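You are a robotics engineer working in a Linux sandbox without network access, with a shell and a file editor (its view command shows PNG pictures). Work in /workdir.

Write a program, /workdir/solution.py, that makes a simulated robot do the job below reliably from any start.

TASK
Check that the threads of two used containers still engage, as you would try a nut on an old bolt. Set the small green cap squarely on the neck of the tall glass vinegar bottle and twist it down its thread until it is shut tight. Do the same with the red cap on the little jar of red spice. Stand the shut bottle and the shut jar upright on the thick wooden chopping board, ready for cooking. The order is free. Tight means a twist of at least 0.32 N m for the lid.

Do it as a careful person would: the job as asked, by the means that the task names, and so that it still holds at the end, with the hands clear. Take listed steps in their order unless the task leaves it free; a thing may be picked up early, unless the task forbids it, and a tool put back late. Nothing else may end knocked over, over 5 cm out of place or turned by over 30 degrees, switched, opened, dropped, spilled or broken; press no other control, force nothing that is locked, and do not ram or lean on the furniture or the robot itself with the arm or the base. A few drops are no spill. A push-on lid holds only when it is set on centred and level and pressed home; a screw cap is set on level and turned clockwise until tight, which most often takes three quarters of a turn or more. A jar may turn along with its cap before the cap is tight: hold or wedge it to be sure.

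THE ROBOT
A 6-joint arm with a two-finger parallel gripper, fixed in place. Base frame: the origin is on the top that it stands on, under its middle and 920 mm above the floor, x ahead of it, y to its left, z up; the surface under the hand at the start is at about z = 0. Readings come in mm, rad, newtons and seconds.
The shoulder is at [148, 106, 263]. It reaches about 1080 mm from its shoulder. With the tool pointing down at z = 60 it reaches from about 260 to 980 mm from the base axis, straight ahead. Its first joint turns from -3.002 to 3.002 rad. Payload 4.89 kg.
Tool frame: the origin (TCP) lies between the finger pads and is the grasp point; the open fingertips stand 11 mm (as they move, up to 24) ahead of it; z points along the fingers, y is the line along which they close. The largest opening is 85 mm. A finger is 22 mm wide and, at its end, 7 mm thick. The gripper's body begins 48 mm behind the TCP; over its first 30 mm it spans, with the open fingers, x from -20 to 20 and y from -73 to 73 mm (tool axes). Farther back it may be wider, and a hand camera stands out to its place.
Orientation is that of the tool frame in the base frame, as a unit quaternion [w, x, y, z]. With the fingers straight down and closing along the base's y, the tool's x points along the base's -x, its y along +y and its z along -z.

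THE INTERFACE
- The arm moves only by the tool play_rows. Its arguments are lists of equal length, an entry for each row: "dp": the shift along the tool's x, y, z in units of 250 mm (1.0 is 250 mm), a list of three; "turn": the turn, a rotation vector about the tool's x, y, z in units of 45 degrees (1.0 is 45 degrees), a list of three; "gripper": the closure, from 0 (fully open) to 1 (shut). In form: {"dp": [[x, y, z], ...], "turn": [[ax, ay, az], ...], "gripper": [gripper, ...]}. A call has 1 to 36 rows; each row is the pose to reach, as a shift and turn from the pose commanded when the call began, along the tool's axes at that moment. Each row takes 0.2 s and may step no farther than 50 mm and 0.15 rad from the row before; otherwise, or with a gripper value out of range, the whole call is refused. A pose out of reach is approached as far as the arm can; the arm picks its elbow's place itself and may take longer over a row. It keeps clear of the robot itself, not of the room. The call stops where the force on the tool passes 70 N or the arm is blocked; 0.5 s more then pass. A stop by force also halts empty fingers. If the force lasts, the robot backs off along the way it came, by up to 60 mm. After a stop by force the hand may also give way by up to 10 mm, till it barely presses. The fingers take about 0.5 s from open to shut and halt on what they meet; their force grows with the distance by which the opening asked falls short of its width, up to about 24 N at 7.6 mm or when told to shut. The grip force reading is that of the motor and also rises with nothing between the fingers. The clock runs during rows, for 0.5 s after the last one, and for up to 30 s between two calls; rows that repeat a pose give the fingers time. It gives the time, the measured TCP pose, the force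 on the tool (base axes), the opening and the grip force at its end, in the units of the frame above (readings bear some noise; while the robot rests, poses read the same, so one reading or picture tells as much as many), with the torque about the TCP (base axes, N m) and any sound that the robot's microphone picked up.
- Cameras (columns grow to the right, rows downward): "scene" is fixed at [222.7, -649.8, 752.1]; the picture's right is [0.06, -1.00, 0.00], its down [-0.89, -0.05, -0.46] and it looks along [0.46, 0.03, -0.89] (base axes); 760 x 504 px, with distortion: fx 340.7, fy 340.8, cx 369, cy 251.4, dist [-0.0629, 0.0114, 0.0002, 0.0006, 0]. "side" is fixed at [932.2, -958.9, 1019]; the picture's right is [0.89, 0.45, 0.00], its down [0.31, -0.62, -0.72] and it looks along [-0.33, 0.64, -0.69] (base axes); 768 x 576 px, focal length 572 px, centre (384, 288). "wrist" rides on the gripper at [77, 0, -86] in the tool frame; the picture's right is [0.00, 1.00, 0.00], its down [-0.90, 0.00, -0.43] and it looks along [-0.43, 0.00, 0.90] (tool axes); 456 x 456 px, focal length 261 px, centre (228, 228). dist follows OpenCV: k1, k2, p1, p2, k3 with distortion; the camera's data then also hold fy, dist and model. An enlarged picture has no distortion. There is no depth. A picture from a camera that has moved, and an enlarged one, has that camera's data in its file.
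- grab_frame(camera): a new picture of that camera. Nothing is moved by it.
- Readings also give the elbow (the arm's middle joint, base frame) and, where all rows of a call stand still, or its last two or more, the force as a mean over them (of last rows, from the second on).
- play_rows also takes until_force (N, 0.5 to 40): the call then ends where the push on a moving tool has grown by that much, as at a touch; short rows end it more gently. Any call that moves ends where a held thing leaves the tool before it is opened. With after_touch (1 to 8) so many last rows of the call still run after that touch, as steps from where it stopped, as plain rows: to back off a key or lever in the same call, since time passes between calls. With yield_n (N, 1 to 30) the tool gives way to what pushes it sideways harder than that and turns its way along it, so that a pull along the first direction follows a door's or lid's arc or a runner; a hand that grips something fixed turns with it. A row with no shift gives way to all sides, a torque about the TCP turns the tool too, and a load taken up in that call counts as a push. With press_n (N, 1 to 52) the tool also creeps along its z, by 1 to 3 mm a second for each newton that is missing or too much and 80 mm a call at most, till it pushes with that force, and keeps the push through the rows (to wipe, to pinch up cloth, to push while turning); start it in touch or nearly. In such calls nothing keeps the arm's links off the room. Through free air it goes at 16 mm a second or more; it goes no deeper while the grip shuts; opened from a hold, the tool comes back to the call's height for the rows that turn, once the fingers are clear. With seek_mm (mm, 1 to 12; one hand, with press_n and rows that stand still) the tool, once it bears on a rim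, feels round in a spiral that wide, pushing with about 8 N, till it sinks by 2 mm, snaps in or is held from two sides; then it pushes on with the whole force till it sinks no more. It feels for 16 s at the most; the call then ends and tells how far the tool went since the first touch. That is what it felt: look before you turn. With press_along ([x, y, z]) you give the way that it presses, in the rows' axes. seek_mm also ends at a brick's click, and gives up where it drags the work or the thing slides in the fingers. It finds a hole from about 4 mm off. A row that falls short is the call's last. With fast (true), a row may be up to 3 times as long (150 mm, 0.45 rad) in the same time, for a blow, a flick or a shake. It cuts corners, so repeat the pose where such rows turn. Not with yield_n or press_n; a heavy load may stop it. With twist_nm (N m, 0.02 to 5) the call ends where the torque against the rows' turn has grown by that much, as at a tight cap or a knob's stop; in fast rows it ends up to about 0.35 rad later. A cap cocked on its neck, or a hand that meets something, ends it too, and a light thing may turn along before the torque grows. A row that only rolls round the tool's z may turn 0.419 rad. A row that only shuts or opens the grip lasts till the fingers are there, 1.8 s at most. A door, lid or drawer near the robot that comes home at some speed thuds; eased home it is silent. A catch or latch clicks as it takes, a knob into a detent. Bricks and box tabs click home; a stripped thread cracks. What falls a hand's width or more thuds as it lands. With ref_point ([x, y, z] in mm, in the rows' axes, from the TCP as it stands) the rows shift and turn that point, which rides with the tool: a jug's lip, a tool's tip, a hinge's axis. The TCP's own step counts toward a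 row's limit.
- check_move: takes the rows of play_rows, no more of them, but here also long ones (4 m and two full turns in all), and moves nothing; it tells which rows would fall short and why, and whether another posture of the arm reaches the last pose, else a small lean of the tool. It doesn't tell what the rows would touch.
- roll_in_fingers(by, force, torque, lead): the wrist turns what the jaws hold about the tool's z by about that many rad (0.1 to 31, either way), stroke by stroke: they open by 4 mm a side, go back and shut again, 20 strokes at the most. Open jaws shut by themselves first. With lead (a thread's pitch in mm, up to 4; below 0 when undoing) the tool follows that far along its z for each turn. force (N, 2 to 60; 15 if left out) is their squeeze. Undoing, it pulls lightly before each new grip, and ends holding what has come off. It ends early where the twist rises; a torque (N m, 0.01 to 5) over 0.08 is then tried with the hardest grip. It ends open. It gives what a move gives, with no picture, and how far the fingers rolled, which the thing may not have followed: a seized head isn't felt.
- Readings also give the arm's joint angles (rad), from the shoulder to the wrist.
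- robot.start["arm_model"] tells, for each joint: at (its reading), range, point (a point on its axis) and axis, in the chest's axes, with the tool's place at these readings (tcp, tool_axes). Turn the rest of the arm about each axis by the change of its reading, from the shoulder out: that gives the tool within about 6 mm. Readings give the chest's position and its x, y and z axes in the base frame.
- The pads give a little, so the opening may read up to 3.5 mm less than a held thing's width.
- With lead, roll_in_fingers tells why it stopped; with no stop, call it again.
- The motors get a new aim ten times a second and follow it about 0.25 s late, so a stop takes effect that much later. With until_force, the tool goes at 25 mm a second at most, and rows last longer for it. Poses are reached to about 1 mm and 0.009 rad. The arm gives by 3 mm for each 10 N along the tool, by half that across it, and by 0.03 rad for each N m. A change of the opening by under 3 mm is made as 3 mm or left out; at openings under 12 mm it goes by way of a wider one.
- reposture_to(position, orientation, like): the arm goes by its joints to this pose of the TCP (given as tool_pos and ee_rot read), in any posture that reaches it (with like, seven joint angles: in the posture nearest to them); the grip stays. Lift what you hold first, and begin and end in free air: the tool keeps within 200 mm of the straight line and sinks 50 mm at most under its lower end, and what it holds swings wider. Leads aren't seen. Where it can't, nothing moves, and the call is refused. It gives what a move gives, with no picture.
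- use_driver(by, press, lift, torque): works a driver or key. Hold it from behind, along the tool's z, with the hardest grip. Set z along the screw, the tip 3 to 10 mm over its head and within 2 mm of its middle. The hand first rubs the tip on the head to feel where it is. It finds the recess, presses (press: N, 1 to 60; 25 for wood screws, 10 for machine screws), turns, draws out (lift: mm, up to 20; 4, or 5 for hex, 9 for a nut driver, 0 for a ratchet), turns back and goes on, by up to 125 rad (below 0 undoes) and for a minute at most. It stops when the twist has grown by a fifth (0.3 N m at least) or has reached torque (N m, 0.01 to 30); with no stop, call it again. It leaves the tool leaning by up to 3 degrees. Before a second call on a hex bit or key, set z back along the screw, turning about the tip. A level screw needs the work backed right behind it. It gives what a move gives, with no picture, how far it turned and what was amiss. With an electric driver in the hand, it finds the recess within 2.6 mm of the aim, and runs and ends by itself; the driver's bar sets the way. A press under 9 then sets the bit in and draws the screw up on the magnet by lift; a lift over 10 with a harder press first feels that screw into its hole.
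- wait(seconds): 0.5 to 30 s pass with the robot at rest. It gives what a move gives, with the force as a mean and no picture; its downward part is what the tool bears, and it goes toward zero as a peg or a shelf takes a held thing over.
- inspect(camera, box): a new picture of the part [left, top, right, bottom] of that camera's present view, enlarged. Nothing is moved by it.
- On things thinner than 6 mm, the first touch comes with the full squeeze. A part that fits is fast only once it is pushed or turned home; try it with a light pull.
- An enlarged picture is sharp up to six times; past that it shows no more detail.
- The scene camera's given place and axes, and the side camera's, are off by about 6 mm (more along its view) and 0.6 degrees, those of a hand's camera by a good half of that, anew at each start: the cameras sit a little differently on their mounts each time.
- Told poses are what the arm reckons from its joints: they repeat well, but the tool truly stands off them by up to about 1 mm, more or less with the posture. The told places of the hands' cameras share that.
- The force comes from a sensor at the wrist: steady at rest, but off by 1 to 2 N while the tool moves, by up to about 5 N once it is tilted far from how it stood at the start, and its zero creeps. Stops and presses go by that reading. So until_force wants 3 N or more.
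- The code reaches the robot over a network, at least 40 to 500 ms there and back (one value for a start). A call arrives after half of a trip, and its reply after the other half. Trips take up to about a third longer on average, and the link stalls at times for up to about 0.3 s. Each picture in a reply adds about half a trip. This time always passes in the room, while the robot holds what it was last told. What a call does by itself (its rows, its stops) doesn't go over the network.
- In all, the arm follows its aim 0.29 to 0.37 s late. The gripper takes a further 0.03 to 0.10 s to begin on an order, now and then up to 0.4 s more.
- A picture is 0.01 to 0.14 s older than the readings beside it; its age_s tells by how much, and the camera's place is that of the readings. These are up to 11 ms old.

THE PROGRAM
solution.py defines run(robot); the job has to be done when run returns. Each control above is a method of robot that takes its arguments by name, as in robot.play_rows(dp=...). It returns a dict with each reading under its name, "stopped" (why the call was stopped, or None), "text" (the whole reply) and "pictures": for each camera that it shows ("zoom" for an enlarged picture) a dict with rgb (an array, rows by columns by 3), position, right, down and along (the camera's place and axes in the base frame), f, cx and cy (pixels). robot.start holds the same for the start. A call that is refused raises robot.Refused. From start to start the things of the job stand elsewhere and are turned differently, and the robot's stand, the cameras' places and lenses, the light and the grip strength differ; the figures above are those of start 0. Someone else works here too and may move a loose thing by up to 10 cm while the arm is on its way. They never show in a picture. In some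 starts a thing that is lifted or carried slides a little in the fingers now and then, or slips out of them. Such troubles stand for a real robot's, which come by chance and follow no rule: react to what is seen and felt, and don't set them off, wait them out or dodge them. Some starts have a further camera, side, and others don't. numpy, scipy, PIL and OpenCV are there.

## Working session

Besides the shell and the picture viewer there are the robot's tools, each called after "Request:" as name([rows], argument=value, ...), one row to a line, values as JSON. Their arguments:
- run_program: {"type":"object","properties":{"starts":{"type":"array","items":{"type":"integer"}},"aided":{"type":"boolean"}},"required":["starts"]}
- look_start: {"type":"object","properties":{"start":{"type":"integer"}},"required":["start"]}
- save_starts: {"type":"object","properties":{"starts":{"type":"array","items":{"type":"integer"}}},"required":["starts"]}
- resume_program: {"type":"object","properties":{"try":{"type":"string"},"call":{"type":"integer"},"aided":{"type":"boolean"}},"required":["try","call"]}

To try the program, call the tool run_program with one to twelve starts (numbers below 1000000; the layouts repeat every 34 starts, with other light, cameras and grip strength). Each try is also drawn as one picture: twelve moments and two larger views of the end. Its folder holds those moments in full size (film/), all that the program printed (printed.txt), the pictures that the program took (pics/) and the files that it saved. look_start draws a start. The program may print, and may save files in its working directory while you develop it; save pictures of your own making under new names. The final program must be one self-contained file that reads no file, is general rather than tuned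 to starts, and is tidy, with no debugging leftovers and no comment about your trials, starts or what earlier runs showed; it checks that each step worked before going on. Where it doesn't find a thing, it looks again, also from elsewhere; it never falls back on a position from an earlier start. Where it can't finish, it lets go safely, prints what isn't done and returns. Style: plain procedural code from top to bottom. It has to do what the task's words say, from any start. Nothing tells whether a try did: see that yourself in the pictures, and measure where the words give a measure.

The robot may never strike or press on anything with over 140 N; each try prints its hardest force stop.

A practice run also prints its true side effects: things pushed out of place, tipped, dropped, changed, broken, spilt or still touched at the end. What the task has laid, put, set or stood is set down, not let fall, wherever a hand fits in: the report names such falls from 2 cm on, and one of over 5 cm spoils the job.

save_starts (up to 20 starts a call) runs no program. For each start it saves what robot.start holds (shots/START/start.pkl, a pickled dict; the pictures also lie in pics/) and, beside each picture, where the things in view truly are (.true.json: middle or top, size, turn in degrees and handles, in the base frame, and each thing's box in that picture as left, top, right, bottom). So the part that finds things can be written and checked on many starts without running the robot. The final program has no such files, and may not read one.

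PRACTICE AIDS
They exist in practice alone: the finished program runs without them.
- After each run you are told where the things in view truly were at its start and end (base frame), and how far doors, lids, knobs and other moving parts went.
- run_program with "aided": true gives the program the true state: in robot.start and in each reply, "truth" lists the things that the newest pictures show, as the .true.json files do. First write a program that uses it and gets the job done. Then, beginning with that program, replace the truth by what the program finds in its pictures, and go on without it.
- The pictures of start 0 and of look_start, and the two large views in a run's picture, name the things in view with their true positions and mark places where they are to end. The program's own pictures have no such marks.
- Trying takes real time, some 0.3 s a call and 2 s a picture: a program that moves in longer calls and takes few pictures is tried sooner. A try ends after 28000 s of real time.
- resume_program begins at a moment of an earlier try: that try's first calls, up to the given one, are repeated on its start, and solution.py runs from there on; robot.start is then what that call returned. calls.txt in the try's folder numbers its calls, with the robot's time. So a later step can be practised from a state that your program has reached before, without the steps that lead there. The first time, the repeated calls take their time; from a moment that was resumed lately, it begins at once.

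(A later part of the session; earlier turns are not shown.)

View /workdir/runs/028_start13/film.png

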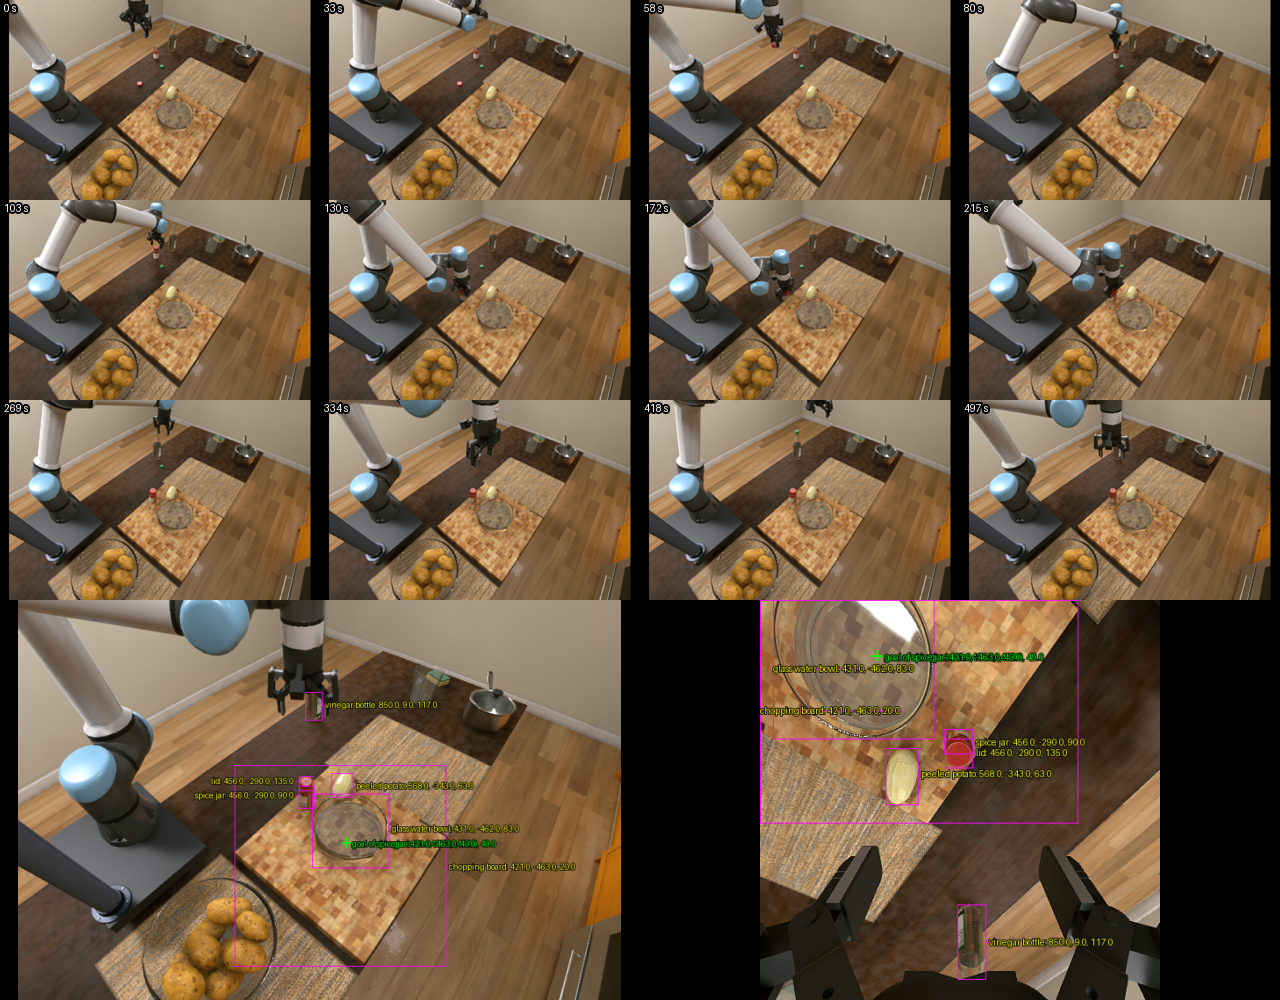

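```bash
cd /workdir && wc -l main.py && sed -n 1,330p main.py
```

```text
1098 main.py
"""Screw the caps onto the spice jar and the vinegar bottle and stand both on the chopping board.

Everything is found with the wrist camera. The fingers run each cap down its thread. The last
twist is given with the palm, whose push holds the glass on the table; the narrow jar is wedged
against the side of the board as well. Lengths are in mm, angles in rad, forces in N.
"""
from types import SimpleNamespace

import cv2
import numpy as np
from scipy.spatial.transform import Rotation

# The robot
CAMERA_PLACE = (77.0, 0.0, -86.0)
CAMERA_TILT = np.radians(25.4)
CAMERA_F, CAMERA_SIZE = 261.0, 456
FULL_GAP = 85.0
PALM = 48.0             # behind the TCP
FINGERTIP = 24.0        # ahead of the TCP, with the fingers shut
ROLL = 2.9              # how far the wrist rolls either way
UPRIGHT_REACH = 890.0   # farther out the hand has to lean
TRAVEL_Z = 335.0
SURVEY = [((400, -330, 470), -1.57, 0.0), ((400, -200, 470), -0.3, 0.0), ((430, 60, 470), 0.0, 0.0),
          ((640, 60, 470), 0.0, 0.2), ((600, -170, 470), 0.0, 0.1), ((790, -150, 470), 0.0, 0.4),
          ((820, 60, 470), 0.0, 0.45)]

# The job
BOARD_LENGTH, BOARD_DEPTH, BOARD_TOP = 440.0, 429.0, 40.0
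CAP_HEIGHT = 18.0
THREAD_DROP = 3.0       # how far a cap sinks from the start of its thread to its seat
HOVER = 15.0            # glass is carried this close above what it stands on
PALM_PUSH, WEDGE_PUSH = 51.0, 16.0
PALM_CANT = 0.035       # the palm bears on the side of the cap away from the board, so the jar cannot tip
PINCH = (2.0, 0.0, 20.0)                # where in the tool's frame a cap is held to be turned over
PINCH_PITCHES = (np.pi / 6, -np.pi / 3)  # a quarter turn that keeps the camera off the table
TIGHT = 0.44            # N m, with a margin over the 0.32 asked for
ATTEMPTS, TWISTS = 8, 3  # tries for a vessel, and of them with the palm

# A plan of the work top
CELL = 3.0
GRID_X, GRID_Y = np.meshgrid(np.arange(0.0, 1260, CELL), np.arange(-750.0, 300, CELL))

arm = SimpleNamespace()
room = SimpleNamespace()


class Setback(Exception):
    """A step did not turn out as it should."""


class Hitch(Setback):
    """A setback after which it is still known where everything stands."""


# ---------------------------------------------------------------- the things

def redness(rgb):
    r, g, b = np.moveaxis(cv2.GaussianBlur(rgb.astype(np.float32), (0, 0), 0.8), 2, 0)
    return np.minimum(r - g, r - 2 * g + b) / (r + 20)


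def greenness(rgb):
    r, g, b = np.moveaxis(cv2.GaussianBlur(rgb.astype(np.float32), (0, 0), 0.8), 2, 0)
    return np.maximum((g - np.maximum(r, b)) / (g + 20), -0.1)


def describe_things():
    """An outline is a list of level arcs (radius, height, from, to) with the thing's colour inside
    (outside for a negative radius). Their degrees count both ways from the side facing the camera."""
    def thing(**facts):
        return SimpleNamespace(xy=None, foot=0.0, guesses=[], capped=False, tight=False, twists=0,
                               fallen=False, axis=None, **facts)

    red = thing(name="red cap", tint=redness, least_tint=0.27, radius=19.6, height=CAP_HEIGHT, width=39, grip_z=25.5, lean=0.4,
                outline=[(19.7, 0, 0, 80), (19.3, 17.3, 100, 180)], least_share=0.75)
    green = thing(name="green cap", tint=greenness, least_tint=0.08, radius=15.8, height=CAP_HEIGHT, width=31.5, grip_z=25.5, lean=0.4,
                  outline=[(15.8, 0, 0, 80), (15.2, 17.6, 100, 180)], least_share=0.75)
    room.jar = thing(name="spice jar", tint=redness, radius=21.5, height=104.0, width=43, grip_z=70.0, lean=0.6,
                     weight=1.5, cap=red, look_z=175.0, screw_push=15, wedged=True,
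                     outline=[(14.6, 75.5, 115, 180), (16.2, 101.5, 0, 52), (21.2, 73, 60, 108)], least_share=0.62,
                     capped_outline=[(19.3, 103.3, 92, 180), (21.4, 73, 48, 72)])
    room.bottle = thing(name="vinegar bottle", tint=greenness, radius=33.0, height=237.0, width=31, grip_z=228.0, lean=0.87,
                        weight=7.3, cap=green, look_z=295.0, screw_push=4, wedged=False,
                        outline=[(15.9, 213, 0, 104), (-13.7, 215.9, 0, 80)], least_share=0.72,
                        capped_outline=[(15.8, 219, 0, 80), (15.2, 236.6, 100, 180)])
    room.things = [red, green, room.jar, room.bottle]
    room.board = None
    room.clutter = []


def others(thing):
    """The other things that stand in a known place."""
    return [t for t in room.things if t is not thing and t is not arm.held and t.xy is not None]


def heading(angle):
    return np.array([np.cos(angle), np.sin(angle)])


def at(xy, z):
    return np.array([xy[0], xy[1], z], float)


# ---------------------------------------------------------------- moving

def orient(yaw, pitch=0.0):
    """The tool's axes: fingers down, leaning outward by pitch, turned by yaw about the vertical."""
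    return Rotation.from_euler("yz", [-pitch, yaw]).as_matrix() @ np.diag([-1.0, 1.0, -1.0])


def middle_yaw(xy):
    """The yaw at which the wrist's roll is in the middle of its range."""
    x, y = xy[0] - 60, xy[1]
    return np.arctan2(y, x) - np.arcsin(134 / np.hypot(x, y))


def measured():
    w, x, y, z = arm.reply["ee_rot"]
    return np.array(arm.reply["tool_pos"], float), Rotation.from_quat([x, y, z, w]).as_matrix()


def adopt_measured():
    """Take the measured pose for the commanded one."""
    arm.p, arm.axes = measured()
    axes, joints = arm.axes, arm.reply["joint angles"]
    yaw = np.arctan2(-axes[0, 1], axes[1, 1])
    arm.yaw = yaw + 2 * np.pi * np.round((joints[0] - joints[-1] - yaw) / (2 * np.pi))
    arm.pitch = np.arctan2(axes[:2, 2] @ heading(yaw), -axes[2, 2])


def move(p=None, yaw=None, pitch=None, step=40.0, turn=0.14, hold=0, cant=(0, 0, 0), **options):
    """Go straight to a pose, turned further by the small rotation vector cant. Returns False if
    the move ended early."""
    begin = np.r_[arm.p, arm.yaw, arm.pitch]
    end = np.r_[arm.p if p is None else p, arm.yaw if yaw is None else yaw, arm.pitch if pitch is None else pitch]
    change = end - begin
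    count = int(np.ceil(max(1, np.linalg.norm(change[:3]) / step, np.linalg.norm(change[3:]) / turn)))
    rows = [begin + change * min(1, (i + 1) / count) for i in range(count + hold)]
    per_call = min(36, int(3 / turn))
    for first in range(0, len(rows), per_call):
        part = rows[first:first + per_call]
        frames = [Rotation.from_rotvec(cant).as_matrix() @ orient(*row[3:]) for row in part]
        arm.reply = arm.robot.play_rows(
            dp=[(arm.axes.T @ (row[:3] - arm.p) / 250).tolist() for row in part],
            turn=[(Rotation.from_matrix(arm.axes.T @ frame).as_rotvec() / (np.pi / 4)).tolist() for frame in frames],
            gripper=[arm.closure] * len(part), **options)
        arm.p, (arm.yaw, arm.pitch), arm.axes = part[-1][:3], part[-1][3:], frames[-1]
        if arm.reply["stopped"] or "out of reach" in arm.reply["text"]:
            adopt_measured()
            if arm.held and "left the tool" in arm.reply["text"]:
                raise Setback(f"the {arm.held.name} slipped out of the fingers")
            return False
    return True


def go(p, yaw=None, pitch=None, **options):
    """A move through free air that has to arrive."""
    yaw, pitch = arm.yaw if yaw is None else yaw, arm.pitch if pitch is None else pitch
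    for _ in range(3):
        if not move(p, yaw, pitch, **options):
            raise Setback(f"a move fell short ({arm.reply['stopped'] or 'out of reach'})")
        place, axes = measured()
        askew = Rotation.from_matrix(axes.T @ orient(yaw, pitch)).magnitude()
        if np.abs(place - arm.p).max() < 1.5 and askew < 0.016:
            return
        adopt_measured()


def go_exactly(p):
    go(p, hold=1)
    for _ in range(3):
        miss = p[:2] - measured()[0][:2]
        if np.linalg.norm(miss) < 0.3:
            return
        move(arm.p + at(miss, 0), hold=1)


def roll(yaw):
    if not move(yaw=yaw, turn=0.4, hold=2):
        raise Setback("the wrist could not turn")


def rise():
    if arm.p[2] < TRAVEL_Z - 5:
        go(at(arm.p, TRAVEL_Z) if arm.pitch < 0.1 else arm.p - orient(arm.yaw, arm.pitch)[:, 2] * 200)


def travel(p, yaw, pitch=0.0):
    """Go over the top of everything to a pose."""
    rise()
    go(at(p, max(p[2], TRAVEL_Z)), yaw, pitch, hold=1)
    if p[2] < TRAVEL_Z:
        go(p, hold=1)


def feel(way, force=4, step=2):
    """Creep along a way. Returns whether the hand, or what it holds, met something."""
    return not move(arm.p + way, step=step, until_force=force)


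def set_gap(gap):
    arm.closure = float(np.clip(1 - gap / FULL_GAP, 0, 1))
    arm.reply = arm.robot.play_rows(dp=[[0, 0, 0]], turn=[[0, 0, 0]], gripper=[arm.closure])


# ---------------------------------------------------------------- seeing

def project(camera, points):
    d = np.asarray(points, float) - camera["position"]
    depth = np.maximum(d @ camera["along"], 1e-3)
    return (camera["cx"] + camera["f"] * (d @ camera["right"]) / depth,
            camera["cy"] + camera["f"] * (d @ camera["down"]) / depth)


def take_picture(aim=None, half_width=None):
    """A wrist picture, enlarged round a point if one is given. The camera's place is reckoned
    from the tool's, so that what is measured in the picture fits the arm's own readings."""
    place, axes = measured()
    s, c = np.sin(CAMERA_TILT), np.cos(CAMERA_TILT)
    camera = dict(position=place + axes @ arm.camera_place, right=axes[:, 1], down=axes @ [-c, 0, -s],
                  along=axes @ [-s, 0, c], f=CAMERA_F, cx=CAMERA_SIZE / 2, cy=CAMERA_SIZE / 2)
    half = CAMERA_SIZE if aim is None else max(38, int(CAMERA_F * half_width / np.linalg.norm(aim - camera["position"]) * 1.15))
    if 2 * half >= CAMERA_SIZE:
        shot = arm.robot.grab_frame(camera="wrist")["pictures"]["wrist"]
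    else:
        left, top = (int(np.clip(v - half, 0, CAMERA_SIZE - 2 * half)) for v in project(camera, aim))
        shot = arm.robot.inspect(camera="wrist", box=[left, top, left + 2 * half, top + 2 * half])["pictures"]["zoom"]
    camera.update({key: shot[key] for key in ("rgb", "f", "cx", "cy")})
    return camera


def sample(picture, image, points):
    """The image's values where a two-dimensional array of points appears in the picture."""
    u, v = project(picture, points)
    return cv2.remap(image, (u - 0.5).astype(np.float32), (v - 0.5).astype(np.float32), cv2.INTER_LINEAR)


def from_above(picture, image, z):
    return sample(picture, image, np.dstack([GRID_X, GRID_Y, np.full_like(GRID_X, z)]))


def in_view(picture, z):
    """The cells of the plan that the picture shows at this height, clear of the fingers."""
    v, u = np.mgrid[:picture["rgb"].shape[0], :picture["rgb"].shape[1]]
    across, down = (u - picture["cx"]) / picture["f"], (v - picture["cy"]) / picture["f"]
    free = down < 0.03 if arm.held else (down < 0.13) | ((np.abs(across) < 0.33) & (down < 0.65))
    return cv2.erode(from_above(picture, free.astype(np.float32), z), np.ones((9, 9))) > 0.99


def mosaic(pictures, z):
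    seen = [in_view(picture, z)[..., None] for picture in pictures]
    total = sum(from_above(picture, picture["rgb"], z).astype(np.float32) * s for picture, s in zip(pictures, seen))
    return (total / np.maximum(sum(seen), 1)).astype(np.float32), sum(seen)[..., 0] > 0


def cell_of(xy):
    return (np.clip(np.round((xy[..., 1] - GRID_Y[0, 0]) / CELL).astype(int), 0, GRID_Y.shape[0] - 1),
            np.clip(np.round((xy[..., 0] - GRID_X[0, 0]) / CELL).astype(int), 0, GRID_X.shape[1] - 1))


def outline_contrast(picture, tint, outline, foot, centres, margin):
    """For each centre, the step in colour across the outline at points all along it."""
    facing = np.arctan2(*(picture["position"][:2] - centres).T[::-1])[:, None]
    steps = []
    for radius, z, first, last in outline:
        angles = np.radians(np.arange(first + 4, last, 8.0))
        angles = facing + np.r_[angles, -angles]
        inside, outside = (sample(picture, tint, np.dstack([centres[:, :1] + r * np.cos(angles),
                                                            centres[:, 1:] + r * np.sin(angles),
                                                            np.full_like(angles, foot + z)]))
                           for r in (abs(radius - margin), abs(radius + margin)))
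        steps.append(inside - outside)
    return np.hstack(steps)


def square_of(xy, reach, step):
    a = np.arange(-reach, reach + step / 2, step)
    return np.stack(np.meshgrid(xy[0] + a, xy[1] + a), -1).reshape(-1, 2)


def mid_height(outline):
    return np.mean([arc[1] for arc in outline])


def fit_outline(picture, tint, outline, foot, xy, reach):
    """Where within reach of xy the outline fits best, and the share of it that shows there.
    Its size may vary a little, since the camera sits nearer or farther than it is told to."""
    middle = mid_height(outline)
    distance = np.linalg.norm(picture["position"] - at(xy, foot + middle))

    def best(image, centres, shifts, margin, bounds):
        sized = [[(r * size, middle + (z - middle) * size, first, last) for r, z, first, last in outline]
                 for size in 1 + shifts / distance]
        scores = np.array([np.clip(outline_contrast(picture, image, arcs, foot, centres, margin), *bounds).mean(1) for arcs in sized])
        size, centre = np.unravel_index(scores.argmax(), scores.shape)
        return centres[centre], sized[size]

    xy, _ = best(tint, square_of(xy, reach, max(1.0, reach / 70)), np.array([-9, 0, 9]), 1.5, (-0.1, 0.2))
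    smooth = cv2.GaussianBlur(tint, (0, 0), 0.5 * picture["f"] / distance)
    xy, arcs = best(smooth, square_of(xy, 2.1, 0.1), np.arange(-16, 17, 2), 0.8, (-1, 1))
    return xy, float((outline_contrast(picture, tint, arcs, foot, xy[None], 1.5) > 0.07).mean())


def blot_out(picture, image, thing, margin, bottom, top):
    """Wipe a thing, between two heights over its foot, from an image."""
    points = np.array([at(thing.xy + (thing.radius + margin) * heading(a), thing.foot + z)
                       for a in np.arange(0, 6.28, 0.4) for z in (bottom, top)])
    if ((points - picture["position"]) @ picture["along"]).min() > 30:
        cv2.fillConvexPoly(image, cv2.convexHull(np.stack(project(picture, points), 1).astype(np.int32)), float(np.median(image)))


def patch_of(cap, reach):
    """The least rectangle round the patch of a cap's colour, whichever way the cap lies, as its
    middle, its sides and the direction of the first side. None if there is no such patch."""
    z = cap.foot + (CAP_HEIGHT / 2 if cap.axis is None else cap.radius)
    picture = take_picture(at(cap.xy, z), reach + 35)
    tint = cap.tint(picture["rgb"])
    for other in others(cap) if reach > 50 else []:
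        blot_out(picture, tint, other, 2, 0, min(other.height, 130))
    a = np.arange(-reach - 35, reach + 35, 0.5)
    x, y = np.meshgrid(cap.xy[0] + a, cap.xy[1] + a)
    coloured = (sample(picture, tint, np.dstack([x, y, np.full_like(x, z)])) > cap.least_tint).astype(np.uint8)
    coloured = cv2.morphologyEx(cv2.morphologyEx(coloured, cv2.MORPH_CLOSE, np.ones((5, 5))), cv2.MORPH_OPEN, np.ones((3, 3)))
    boxes = [cv2.minAreaRect(contour) for contour in cv2.findContours(coloured, cv2.RETR_EXTERNAL, cv2.CHAIN_APPROX_SIMPLE)[0]]
    patches = [(cap.xy + a[0] + np.multiply(middle, 0.5), np.multiply(sides, 0.5), np.radians(angle)) for middle, sides, angle in boxes]
    patches = [patch for patch in patches if patch[1].min() > CAP_HEIGHT - 5 and cap.width - 6 < patch[1].max() < cap.width + 22]
    return min(patches, key=lambda patch: np.linalg.norm(patch[0] - cap.xy), default=None)


def sight(thing, reach, least_share=None):
```

```bash
cd /workdir && sed -n 330,720p main.py
```

```text
def sight(thing, reach, least_share=None):
    """Look for a thing within reach of where it is thought to be. Returns its place or None."""
    if thing.fallen:
        patch = patch_of(thing, reach)
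        return patch and patch[0]
    outline = thing.capped_outline if thing.capped else thing.outline
    picture = take_picture(at(thing.xy, thing.foot + mid_height(outline)), reach + 28)
    tint = thing.tint(picture["rgb"])
    for other in others(thing) if reach > 50 else []:
        blot_out(picture, tint, other, 2, 0, min(other.height, 130))
    xy, share = fit_outline(picture, tint, outline, thing.foot, thing.xy, reach)
    return xy if share > (least_share or thing.least_share) else None


def ring_kernel(inner, outer):
    a = np.arange(-14, 15) * CELL
    r = np.hypot(*np.meshgrid(a, a))
    kernel = ((r >= inner) & (r <= outer)).astype(np.float32)
    return kernel / kernel.sum()


def likely_places(pictures, masks, z, kernel):
    """Places, best first, at which the pictures agree on a patch of colour at this height."""
    total, views = np.zeros(GRID_X.shape), np.zeros(GRID_X.shape)
    for picture, mask in zip(pictures, masks):
        seen = in_view(picture, z)
        total += seen * np.sqrt(np.clip(cv2.filter2D(from_above(picture, mask, z), -1, kernel), 0, 1))
        views += seen
    score = np.where((views >= 2) & (GRID_X > 200), total / (views + 0.3), 0) ** 2
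    places = []
    while len(places) < 3 and score.max() > 0.2:
        best = np.unravel_index(score.argmax(), score.shape)
        places.append((float(score[best]), np.array([GRID_X[best], GRID_Y[best]])))
        score[np.hypot(GRID_X - GRID_X[best], GRID_Y - GRID_Y[best]) < 45] = 0
    return places


def guess_place(thing, pictures, masks):
    """Keep the likeliest places of a thing, on the table or on the board."""
    if thing is room.bottle and not thing.capped:
        z, kernel = 215, 2.5 * (ring_kernel(9, 18) - ring_kernel(24, 33))
    elif thing is room.jar:
        z, kernel = 90 if thing.capped else 68, ring_kernel(0, 19)
    else:
        r = thing.cap.radius if thing.capped else thing.radius
        z, kernel = thing.height - 8, ring_kernel(0, r - 2) - ring_kernel(r + 7, r + 16)
    found = [(score, xy, foot) for foot in (0.0, BOARD_TOP)
             for score, xy in likely_places(pictures, masks, foot + z, kernel)
             if (board_distance(xy) < 0) == (foot > 0)]
    thing.guesses = [guess[1:] for guess in sorted(found, key=lambda guess: -guess[0])]
    thing.xy, thing.foot = thing.guesses.pop(0) if thing.guesses else (None, 0.0)


def find_board(pictures):
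    """The board's rough place: a rectangle more yellow than what lies round its front half."""
    plan, seen = mosaic(pictures, BOARD_TOP)
    yellow = np.clip(plan[..., 1] - plan[..., 2], 0, 70)
    a = np.arange(-110, 111) * CELL
    x, y = np.meshgrid(a, a)
    best = (0.0, None, None)
    for angle in np.radians(np.arange(-45, 46, 3.0)):
        along, out = x * np.cos(angle) + y * np.sin(angle), y * np.cos(angle) - x * np.sin(angle)
        beyond = np.maximum(np.abs(along) - BOARD_LENGTH / 2, out - BOARD_DEPTH / 2)
        means = []
        for band in ((beyond > -30) & (beyond < 0), (beyond > 0) & (beyond < 30)):
            kernel = (band & (out > 0)).astype(np.float32)
            shown = cv2.filter2D(seen.astype(np.float32), -1, kernel, borderType=cv2.BORDER_CONSTANT)
            means.append(np.where(shown > 0.8 * kernel.sum(), cv2.filter2D(yellow, -1, kernel) / np.maximum(shown, 1), np.nan))
        score = np.nan_to_num(means[0] - means[1])
        cell = np.unravel_index(score.argmax(), score.shape)
        if score[cell] > best[0]:
            best = (score[cell], np.array([GRID_X[cell], GRID_Y[cell]]), angle)
    if best[0] < 10:
        raise Setback("the chopping board is not in sight")
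    room.board = SimpleNamespace(front=best[1] + BOARD_DEPTH / 2 * heading(best[2] + np.pi / 2), angle=best[2])


def by_board(along, out):
    """A point given along the board's front edge and outward from it."""
    board = room.board
    return (board.front + np.multiply.outer(along, heading(board.angle))
            + np.multiply.outer(out, heading(board.angle + np.pi / 2)))


def board_distance(xy):
    d = xy - by_board(0, -BOARD_DEPTH / 2)
    return np.maximum(np.abs(d @ heading(room.board.angle)) - BOARD_LENGTH / 2,
                      np.abs(d @ heading(room.board.angle + np.pi / 2)) - BOARD_DEPTH / 2)


def study_board():
    """Measure the board's front edge from straight above it, and note what lies on the board."""
    travel(at(by_board(0, -95), 400), room.board.angle - np.pi / 2)
    picture = take_picture()
    along, out = np.meshgrid(np.arange(-190.0, 191, 5), np.arange(-40.0, 40, 0.5), indexing="ij")
    light = np.log(cv2.GaussianBlur(picture["rgb"][..., 1].astype(np.float32), (0, 0), 0.8) + 15)
    strip = sample(picture, light, np.dstack([by_board(along, out), np.full_like(along, BOARD_TOP)]))
    edge = out[0, 4:-4][(strip[:, :-8] - strip[:, 8:]).argmax(1)]
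    on_line = np.abs(edge - np.median(edge)) < 15
    for tolerance in (6, 3, 2):
        if on_line.mean() < 0.4:
            raise Setback("the front edge of the board does not show")
        slope, offset = np.polyfit(along[on_line, 0], edge[on_line], 1)
        on_line = np.abs(edge - offset - slope * along[:, 0]) < tolerance
    room.board.front, room.board.angle = by_board(0, offset), room.board.angle + np.arctan(slope)

    plan, seen = mosaic([picture], BOARD_TOP + 20)
    plan = cv2.GaussianBlur(plan, (0, 0), 2.5)
    paleness = (plan[..., 1] + plan[..., 2] / 2) / (plan[..., 0] + 1)
    top = seen & (board_distance(np.dstack([GRID_X, GRID_Y])) < -15)
    foreign = cv2.morphologyEx((top & (paleness > np.median(paleness[top]) + 0.17)).astype(np.uint8),
                               cv2.MORPH_OPEN, np.ones((7, 7)))
    room.clutter = [(np.array([x, y]), 15.0, BOARD_TOP + 60)
                    for x, y, taken in zip(*(a[::4, ::4].ravel() for a in (GRID_X, GRID_Y, foreign))) if taken]


def map_table(pictures):
    """How far each cell of the plan is from the edge of the bare table, which is darker than all else."""
    plan, seen = mosaic(pictures, 0.0)
    light = cv2.medianBlur(plan[..., 1].astype(np.uint8), 7)
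    along = np.arange(-100.0, 200, 5)
    table, board = (np.median(light[cell_of(by_board(along, out))]) for out in (90, -50))
    bare = (seen & (light < 0.62 * table + 0.38 * board) & (GRID_X > 250)).astype(np.uint8)
    bare = cv2.morphologyEx(bare, cv2.MORPH_CLOSE, np.ones((21, 21)))
    room.bare = cv2.distanceTransform(bare, cv2.DIST_L2, 5) * CELL


def survey():
    """Look the whole table over, each time from slightly different places."""
    if not arm.held:
        set_gap(FULL_GAP)
    shift = [(0, 0, 0), (-25, 50, -20), (10, -50, -40)][arm.surveys % 3]
    arm.surveys += 1
    pictures = []
    for place, yaw, pitch in SURVEY:
        go(np.add(place, shift), yaw, pitch, hold=1)
        pictures.append(take_picture())
    if room.board is None:
        find_board(pictures)
    map_table(pictures)

    reds = [np.clip((redness(picture["rgb"]) - 0.2) / 0.2, 0, 1) for picture in pictures]
    tints = [greenness(picture["rgb"]) for picture in pictures]
    greens = [np.clip((tint - 0.04) / 0.12, 0, 1) for tint in tints]
    thin_greens = [np.clip(cv2.morphologyEx(tint, cv2.MORPH_TOPHAT, np.ones((9, 9))) / 0.12, 0, 1) for tint in tints]
    for vessel, cap_masks, masks in ((room.bottle, greens, thin_greens), (room.jar, reds, reds)):
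        if vessel.capped:
            masks = cap_masks
        elif vessel.cap is not arm.held:
            guess_place(vessel.cap, pictures, cap_masks)
            for picture, mask in zip(pictures, masks) if vessel.cap.xy is not None else []:
                blot_out(picture, mask, vessel.cap, 8, 0, CAP_HEIGHT)
        guess_place(vessel, pictures, masks)
        for picture, mask in zip(pictures, reds) if vessel is room.bottle and vessel.xy is not None else []:
            blot_out(picture, mask, vessel, 4, 30, 130)


def is_far(thing):
    return np.linalg.norm(thing.xy) > UPRIGHT_REACH


def leaning_pose(thing, back, swing=0.0):
    """The pose of a leaning hand this far short of its grip on a far thing."""
    yaw = np.arctan2(thing.xy[1], thing.xy[0] - 60) + swing
    z = 214.0 if thing is room.bottle else thing.grip_z + 3
    return at(thing.xy, thing.foot + z) - orient(yaw, thing.lean)[:, 2] * (back + 5), yaw, thing.lean


def locate(thing, yaw=None):
    """Make sure of a thing's place from a safe height. If it is not there, look round that place
    from both sides, and then at the other places that the survey offered."""
    while thing.xy is not None:
        for reach, turn in ((30, 0.0), (125, 0.0), (125, np.pi)):
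            if is_far(thing):
                place, side, pitch = leaning_pose(thing, (TRAVEL_Z - thing.foot - thing.grip_z) / np.cos(thing.lean) + 40 + 20 * turn)
                travel(place, side, pitch)
            else:
                side = middle_yaw(thing.xy) + 1.5 if yaw is None else yaw
                travel(at(thing.xy, TRAVEL_Z + thing.foot), opposite_yaw(thing.xy, side) if turn else side)
            xy = sight(thing, reach)
            if xy is not None:
                thing.xy = xy
                return
        thing.xy, thing.foot = thing.guesses.pop(0) if thing.guesses else (None, 0.0)
    raise Setback(f"the {thing.name} is not in sight")


def opposite_yaw(xy, yaw):
    middle = middle_yaw(xy)
    return float(np.clip(yaw - np.pi * np.sign(yaw - middle), middle - ROLL, middle + ROLL))


def confirm_place(thing, yaw=None):
    thought = thing.xy
    locate(thing, yaw)
    if np.linalg.norm(thing.xy - thought) > 20:
        raise Hitch(f"the {thing.name} has been moved")


def approach(thing, yaw):
    """Come over a thing at a safe height, unless the hand is over it already."""
    if np.linalg.norm(arm.p[:2] - thing.xy) > 15 or arm.pitch > 0.1:
        confirm_place(thing, yaw)


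def hover_over(thing, z, yaw):
    """Bring the hand to this height and yaw over a thing, and see where exactly the thing is."""
    approach(thing, yaw)
    if abs(yaw - arm.yaw) > 0.05:
        move(at(arm.p, max(z, arm.p[2])))
        roll(yaw)
    go(at(thing.xy, z), hold=1)
    xy = sight(thing, 16)
    if xy is None:
        confirm_place(thing, yaw)
        travel(at(thing.xy, z), yaw)
        xy = sight(thing, 10, least_share=0.45)
    if xy is None:
        raise Setback(f"the {thing.name} does not show from close by")
    return xy


def centre_on(thing, z, yaw):
    """Like hover_over, but to a fraction of a millimetre. The mean of two views from opposite
    sides is free of the error in the camera's mounting, and their difference shows that error."""
    other_yaw = opposite_yaw(thing.xy, yaw)
    approach(thing, other_yaw)
    look_z = z if turning_room(thing, at(thing.xy, z)) > 10 else TRAVEL_Z - 40
    (first, first_axes), (second, second_axes) = [(hover_over(thing, look_z, side), measured()[1][:2, :2])
                                                  for side in (other_yaw, yaw)]
    error = np.linalg.solve(first_axes - second_axes, first - second)
    if np.linalg.norm(error) > 10:
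        raise Setback(f"the two views of the {thing.name} disagree")
    thing.xy = first - first_axes @ error
    arm.camera_place[:2] -= error
    if look_z > z and np.linalg.norm(hover_over(thing, z, yaw) - thing.xy) > 6:
        raise Hitch(f"the {thing.name} has been moved")


def examine(cap):
    """See from straight above whether a fallen cap lies on its edge, and which way its axis points."""
    locate(cap)
    go(at(cap.xy - (orient(arm.yaw) @ arm.camera_place)[:2], arm.p[2]), hold=1)
    patch = patch_of(cap, 15)
    if patch is None:
        raise Setback(f"the {cap.name} does not show from above")
    cap.xy, sides, direction = patch
    cap.axis = direction + np.pi / 2 * sides.argmin() if sides.min() < 0.8 * sides.max() else None


def shows_hollow(cap):
    """Whether a cap lies on its back: then its far half shows the inner wall, darker than the rim."""
    cap.xy = hover_over(cap, cap.foot + CAP_HEIGHT + 48, best_yaw(cap)[0])
    picture = take_picture(at(cap.xy, cap.foot + CAP_HEIGHT), 35)
    xy, _ = fit_outline(picture, cap.tint(picture["rgb"]), cap.outline, cap.foot, cap.xy, 5)
    radii, angles = np.meshgrid(cap.radius - np.arange(0, 9, 0.25), np.arctan2(*(xy - picture["position"][:2])[::-1]) + np.arange(-0.6, 0.61, 0.05))
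    far_half = np.dstack([xy[0] + radii * np.cos(angles), xy[1] + radii * np.sin(angles), np.full_like(radii, cap.foot + CAP_HEIGHT)])
    light = np.median(sample(picture, picture["rgb"].max(2), far_half), axis=0)
    return np.median(light[16:]) < 0.75 * light[:12].max()


# ---------------------------------------------------------------- keeping clear

def clearance(places, yaw, pitch=0.0, gap=FULL_GAP, skip=(), load=None, lift=0.0):
    """For each place of the TCP, the level distance from the hand, the wrist and a carried thing
    to the nearest thing in their way. The hand is taken as a set of balls (x, y, z, radius)."""
    places = np.atleast_2d(places)
    finger = gap / 2 + 5
    balls = np.array([(0, side * y, z, r) for side in (-1, 1) for y, z, r in ((finger, 12, 13), (finger + 12, -22, 20), (52, -62, 26))]
                     + [(0, 0, -100, 46), (82, -18, -90, 32), (82, 18, -90, 32), (-45, 0, -100, 25), (0, 0, -242, 55)])
    offsets = balls[:, :3] @ orient(yaw, pitch).T
    ahead = middle_yaw(places.mean(0))
    wrist = [offsets[-1] - at(100 * heading(ahead) + right * heading(ahead + np.pi / 2), 0) for right in (0, 127)]
    centres = places[:, None] + np.vstack([offsets, wrist])
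    radii = np.r_[balls[:, 3], 60, 60]
    lows = centres[..., 2] - radii
    if load:
        centres = np.hstack([centres, places[:, None]])
        radii, lows = np.r_[radii, load.radius], np.c_[lows, np.full(len(places), lift)]
    gaps = np.where(lows < BOARD_TOP, board_distance(centres[..., :2]) - radii, np.inf).min(1)
    standing = [(t.xy, t.radius, t.foot + t.height) for t in others(load) if all(t is not s for s in skip)]
    for xy, radius, top in standing + room.clutter:
        distances = np.linalg.norm(centres[..., :2] - xy, axis=2) - radii - radius
        gaps = np.minimum(gaps, np.where(lows < top + 5, distances, np.inf).min(1))
    return gaps


def turning_room(thing, place):
    return min(clearance(place, yaw, skip=[thing])[0] for yaw in np.arange(0, 2 * np.pi, 0.3))


def best_yaw(thing):
    """The yaw that leaves the most room round the hand as it grips a thing, and that room."""
    yaws = middle_yaw(thing.xy) + np.r_[np.arange(0.3, 2.8, 0.1), np.arange(-0.3, -2.8, -0.1)]
    if thing.axis is not None:
        yaws = thing.axis + np.pi * np.arange(-2, 3)
        yaws = yaws[np.abs(yaws - middle_yaw(thing.xy)) < ROLL]
    place = at(thing.xy, thing.foot + thing.grip_z)
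    rooms = np.array([min(clearance(place, yaw, gap=thing.width + 22, skip=[thing])[0], 60) for yaw in yaws])
    return yaws[rooms.argmax()], rooms.max()


def route(thing, goal, z, yaw, pitch):
    """How far to lift a thing that is gripped at height z, and the corners of a short, clear way
    over the table to the goal, or None. It is lifted over a cap only if there is no way round."""
    def narrowest(points):
        line = np.vstack([np.linspace(a, b, int(np.linalg.norm(b - a) / 8) + 2) for a, b in zip(points, points[1:])])
        return clearance(np.c_[line, np.full(len(line), z + lift)], yaw, pitch, thing.width, load=thing, lift=lift).min()

    corners = square_of((thing.xy + goal) / 2, 300, 30)
    corners = corners[(room.bare[cell_of(corners)] > thing.radius)
                      & (np.linalg.norm(corners, axis=1) < max(UPRIGHT_REACH, np.linalg.norm(thing.xy)))]
    corners = sorted(corners, key=lambda c: np.linalg.norm(c - thing.xy) + np.linalg.norm(c - goal))
    for lift in (HOVER, HOVER + CAP_HEIGHT + 3):
        needed = min(20, narrowest([thing.xy, thing.xy]) - 1, narrowest([goal, goal]) - 1)
        for way in [[goal]] + [[corner, goal] for corner in corners]:
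            if narrowest([thing.xy] + way) >= needed:
                return lift, way
    return None


def grip_pose(thing):
    """The pose in which a thing is gripped, and the room that the hand has there."""
    if is_far(thing):
        place, yaw, pitch = leaning_pose(thing, 0)
        return (place, yaw, pitch), clearance([place, leaning_pose(thing, 115)[0]], yaw, pitch, skip=[thing]).min()
    yaw, free = best_yaw(thing)
    return (at(thing.xy, thing.foot + thing.grip_z), yaw, 0.0), free


def elbow_room(thing):
    """The room to spare for the work on a thing. The hand has to turn all round the jar."""
    if thing is room.jar and wants_twist(thing) and not is_far(thing):
        return turning_room(thing, at(thing.xy, thing.foot + thing.grip_z)) - 15
    return grip_pose(thing)[1] + 5


def free_spots(thing, nearest):
    """Spots on the bare table where a thing is easy to work on, best first."""
    spots = square_of((650, -50), 260, 20)
    reach, edge = np.linalg.norm(spots, axis=1), room.bare[cell_of(spots)]
    apart = np.min([np.linalg.norm(spots - t.xy, axis=1) for t in others(thing)] + [board_distance(spots) + 30], axis=0)
    cost = np.linalg.norm(spots - thing.xy, axis=1) - 4 * np.minimum(edge, 90) - 4 * np.minimum(apart, 170)
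    good = (edge > thing.radius + 12) & (apart > 75) & (reach > nearest) & (reach < UPRIGHT_REACH - 30)
    return spots[good][np.argsort(cost[good])]


def spot_for(thing):
    """A free spot to which a thing can be carried and where it crowds nothing, or None."""
    (place, yaw, pitch), stands_at = grip_pose(thing)[0], thing.xy
    spots = free_spots(thing, 600 if pitch else 450)
    thing.xy = None
    needs = [(t, min(10, elbow_room(t) - 1)) for t in others(thing) if t.foot == 0] + [(thing, 10)]
    for spot in spots[np.linalg.norm(spots - stands_at, axis=1) > 50][:120]:
        thing.xy = spot
        roomy = all(elbow_room(t) > need for t, need in needs)
        thing.xy = stands_at
        if roomy and route(thing, spot, place[2], yaw, pitch):
            return spot
    thing.xy = stands_at
    return None


def lane(vessel):
    """Where along the board's front edge a vessel is best lifted onto it."""
    along = np.arange(-160.0, 161, 10)
    spots = by_board(along, -55)
    taken = [(t.xy, t.radius + 110 * (t is room.bottle), 0) for t in others(vessel)] + room.clutter
    free = np.full(len(along), 45.0)
    for out in (-55, 0, 40):
        for xy, radius, _ in taken:
            free = np.minimum(free, np.linalg.norm(by_board(along, out) - xy, axis=1) - radius - vessel.radius)
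    preferred = 50 if vessel is room.jar else -70
    score = np.where(spots[:, 0] > 265, free - 0.1 * np.abs(along - preferred), -np.inf)
    if free[score.argmax()] < 10:
        raise Setback("there is no free place on the board")
    return along[score.argmax()]


# ---------------------------------------------------------------- handling

def close_on(thing):
    set_gap(thing.width + 12)
    arm.idle_force = np.array(arm.reply["ft_force"])
    set_gap(0)
    gap = arm.reply["finger_gap"]
    if not -7 < gap - thing.width < 4:
        set_gap(thing.width + 22)
        raise Setback(f"the fingers closed to {gap:.0f} mm, not on the {thing.name}")
    arm.held = thing
```

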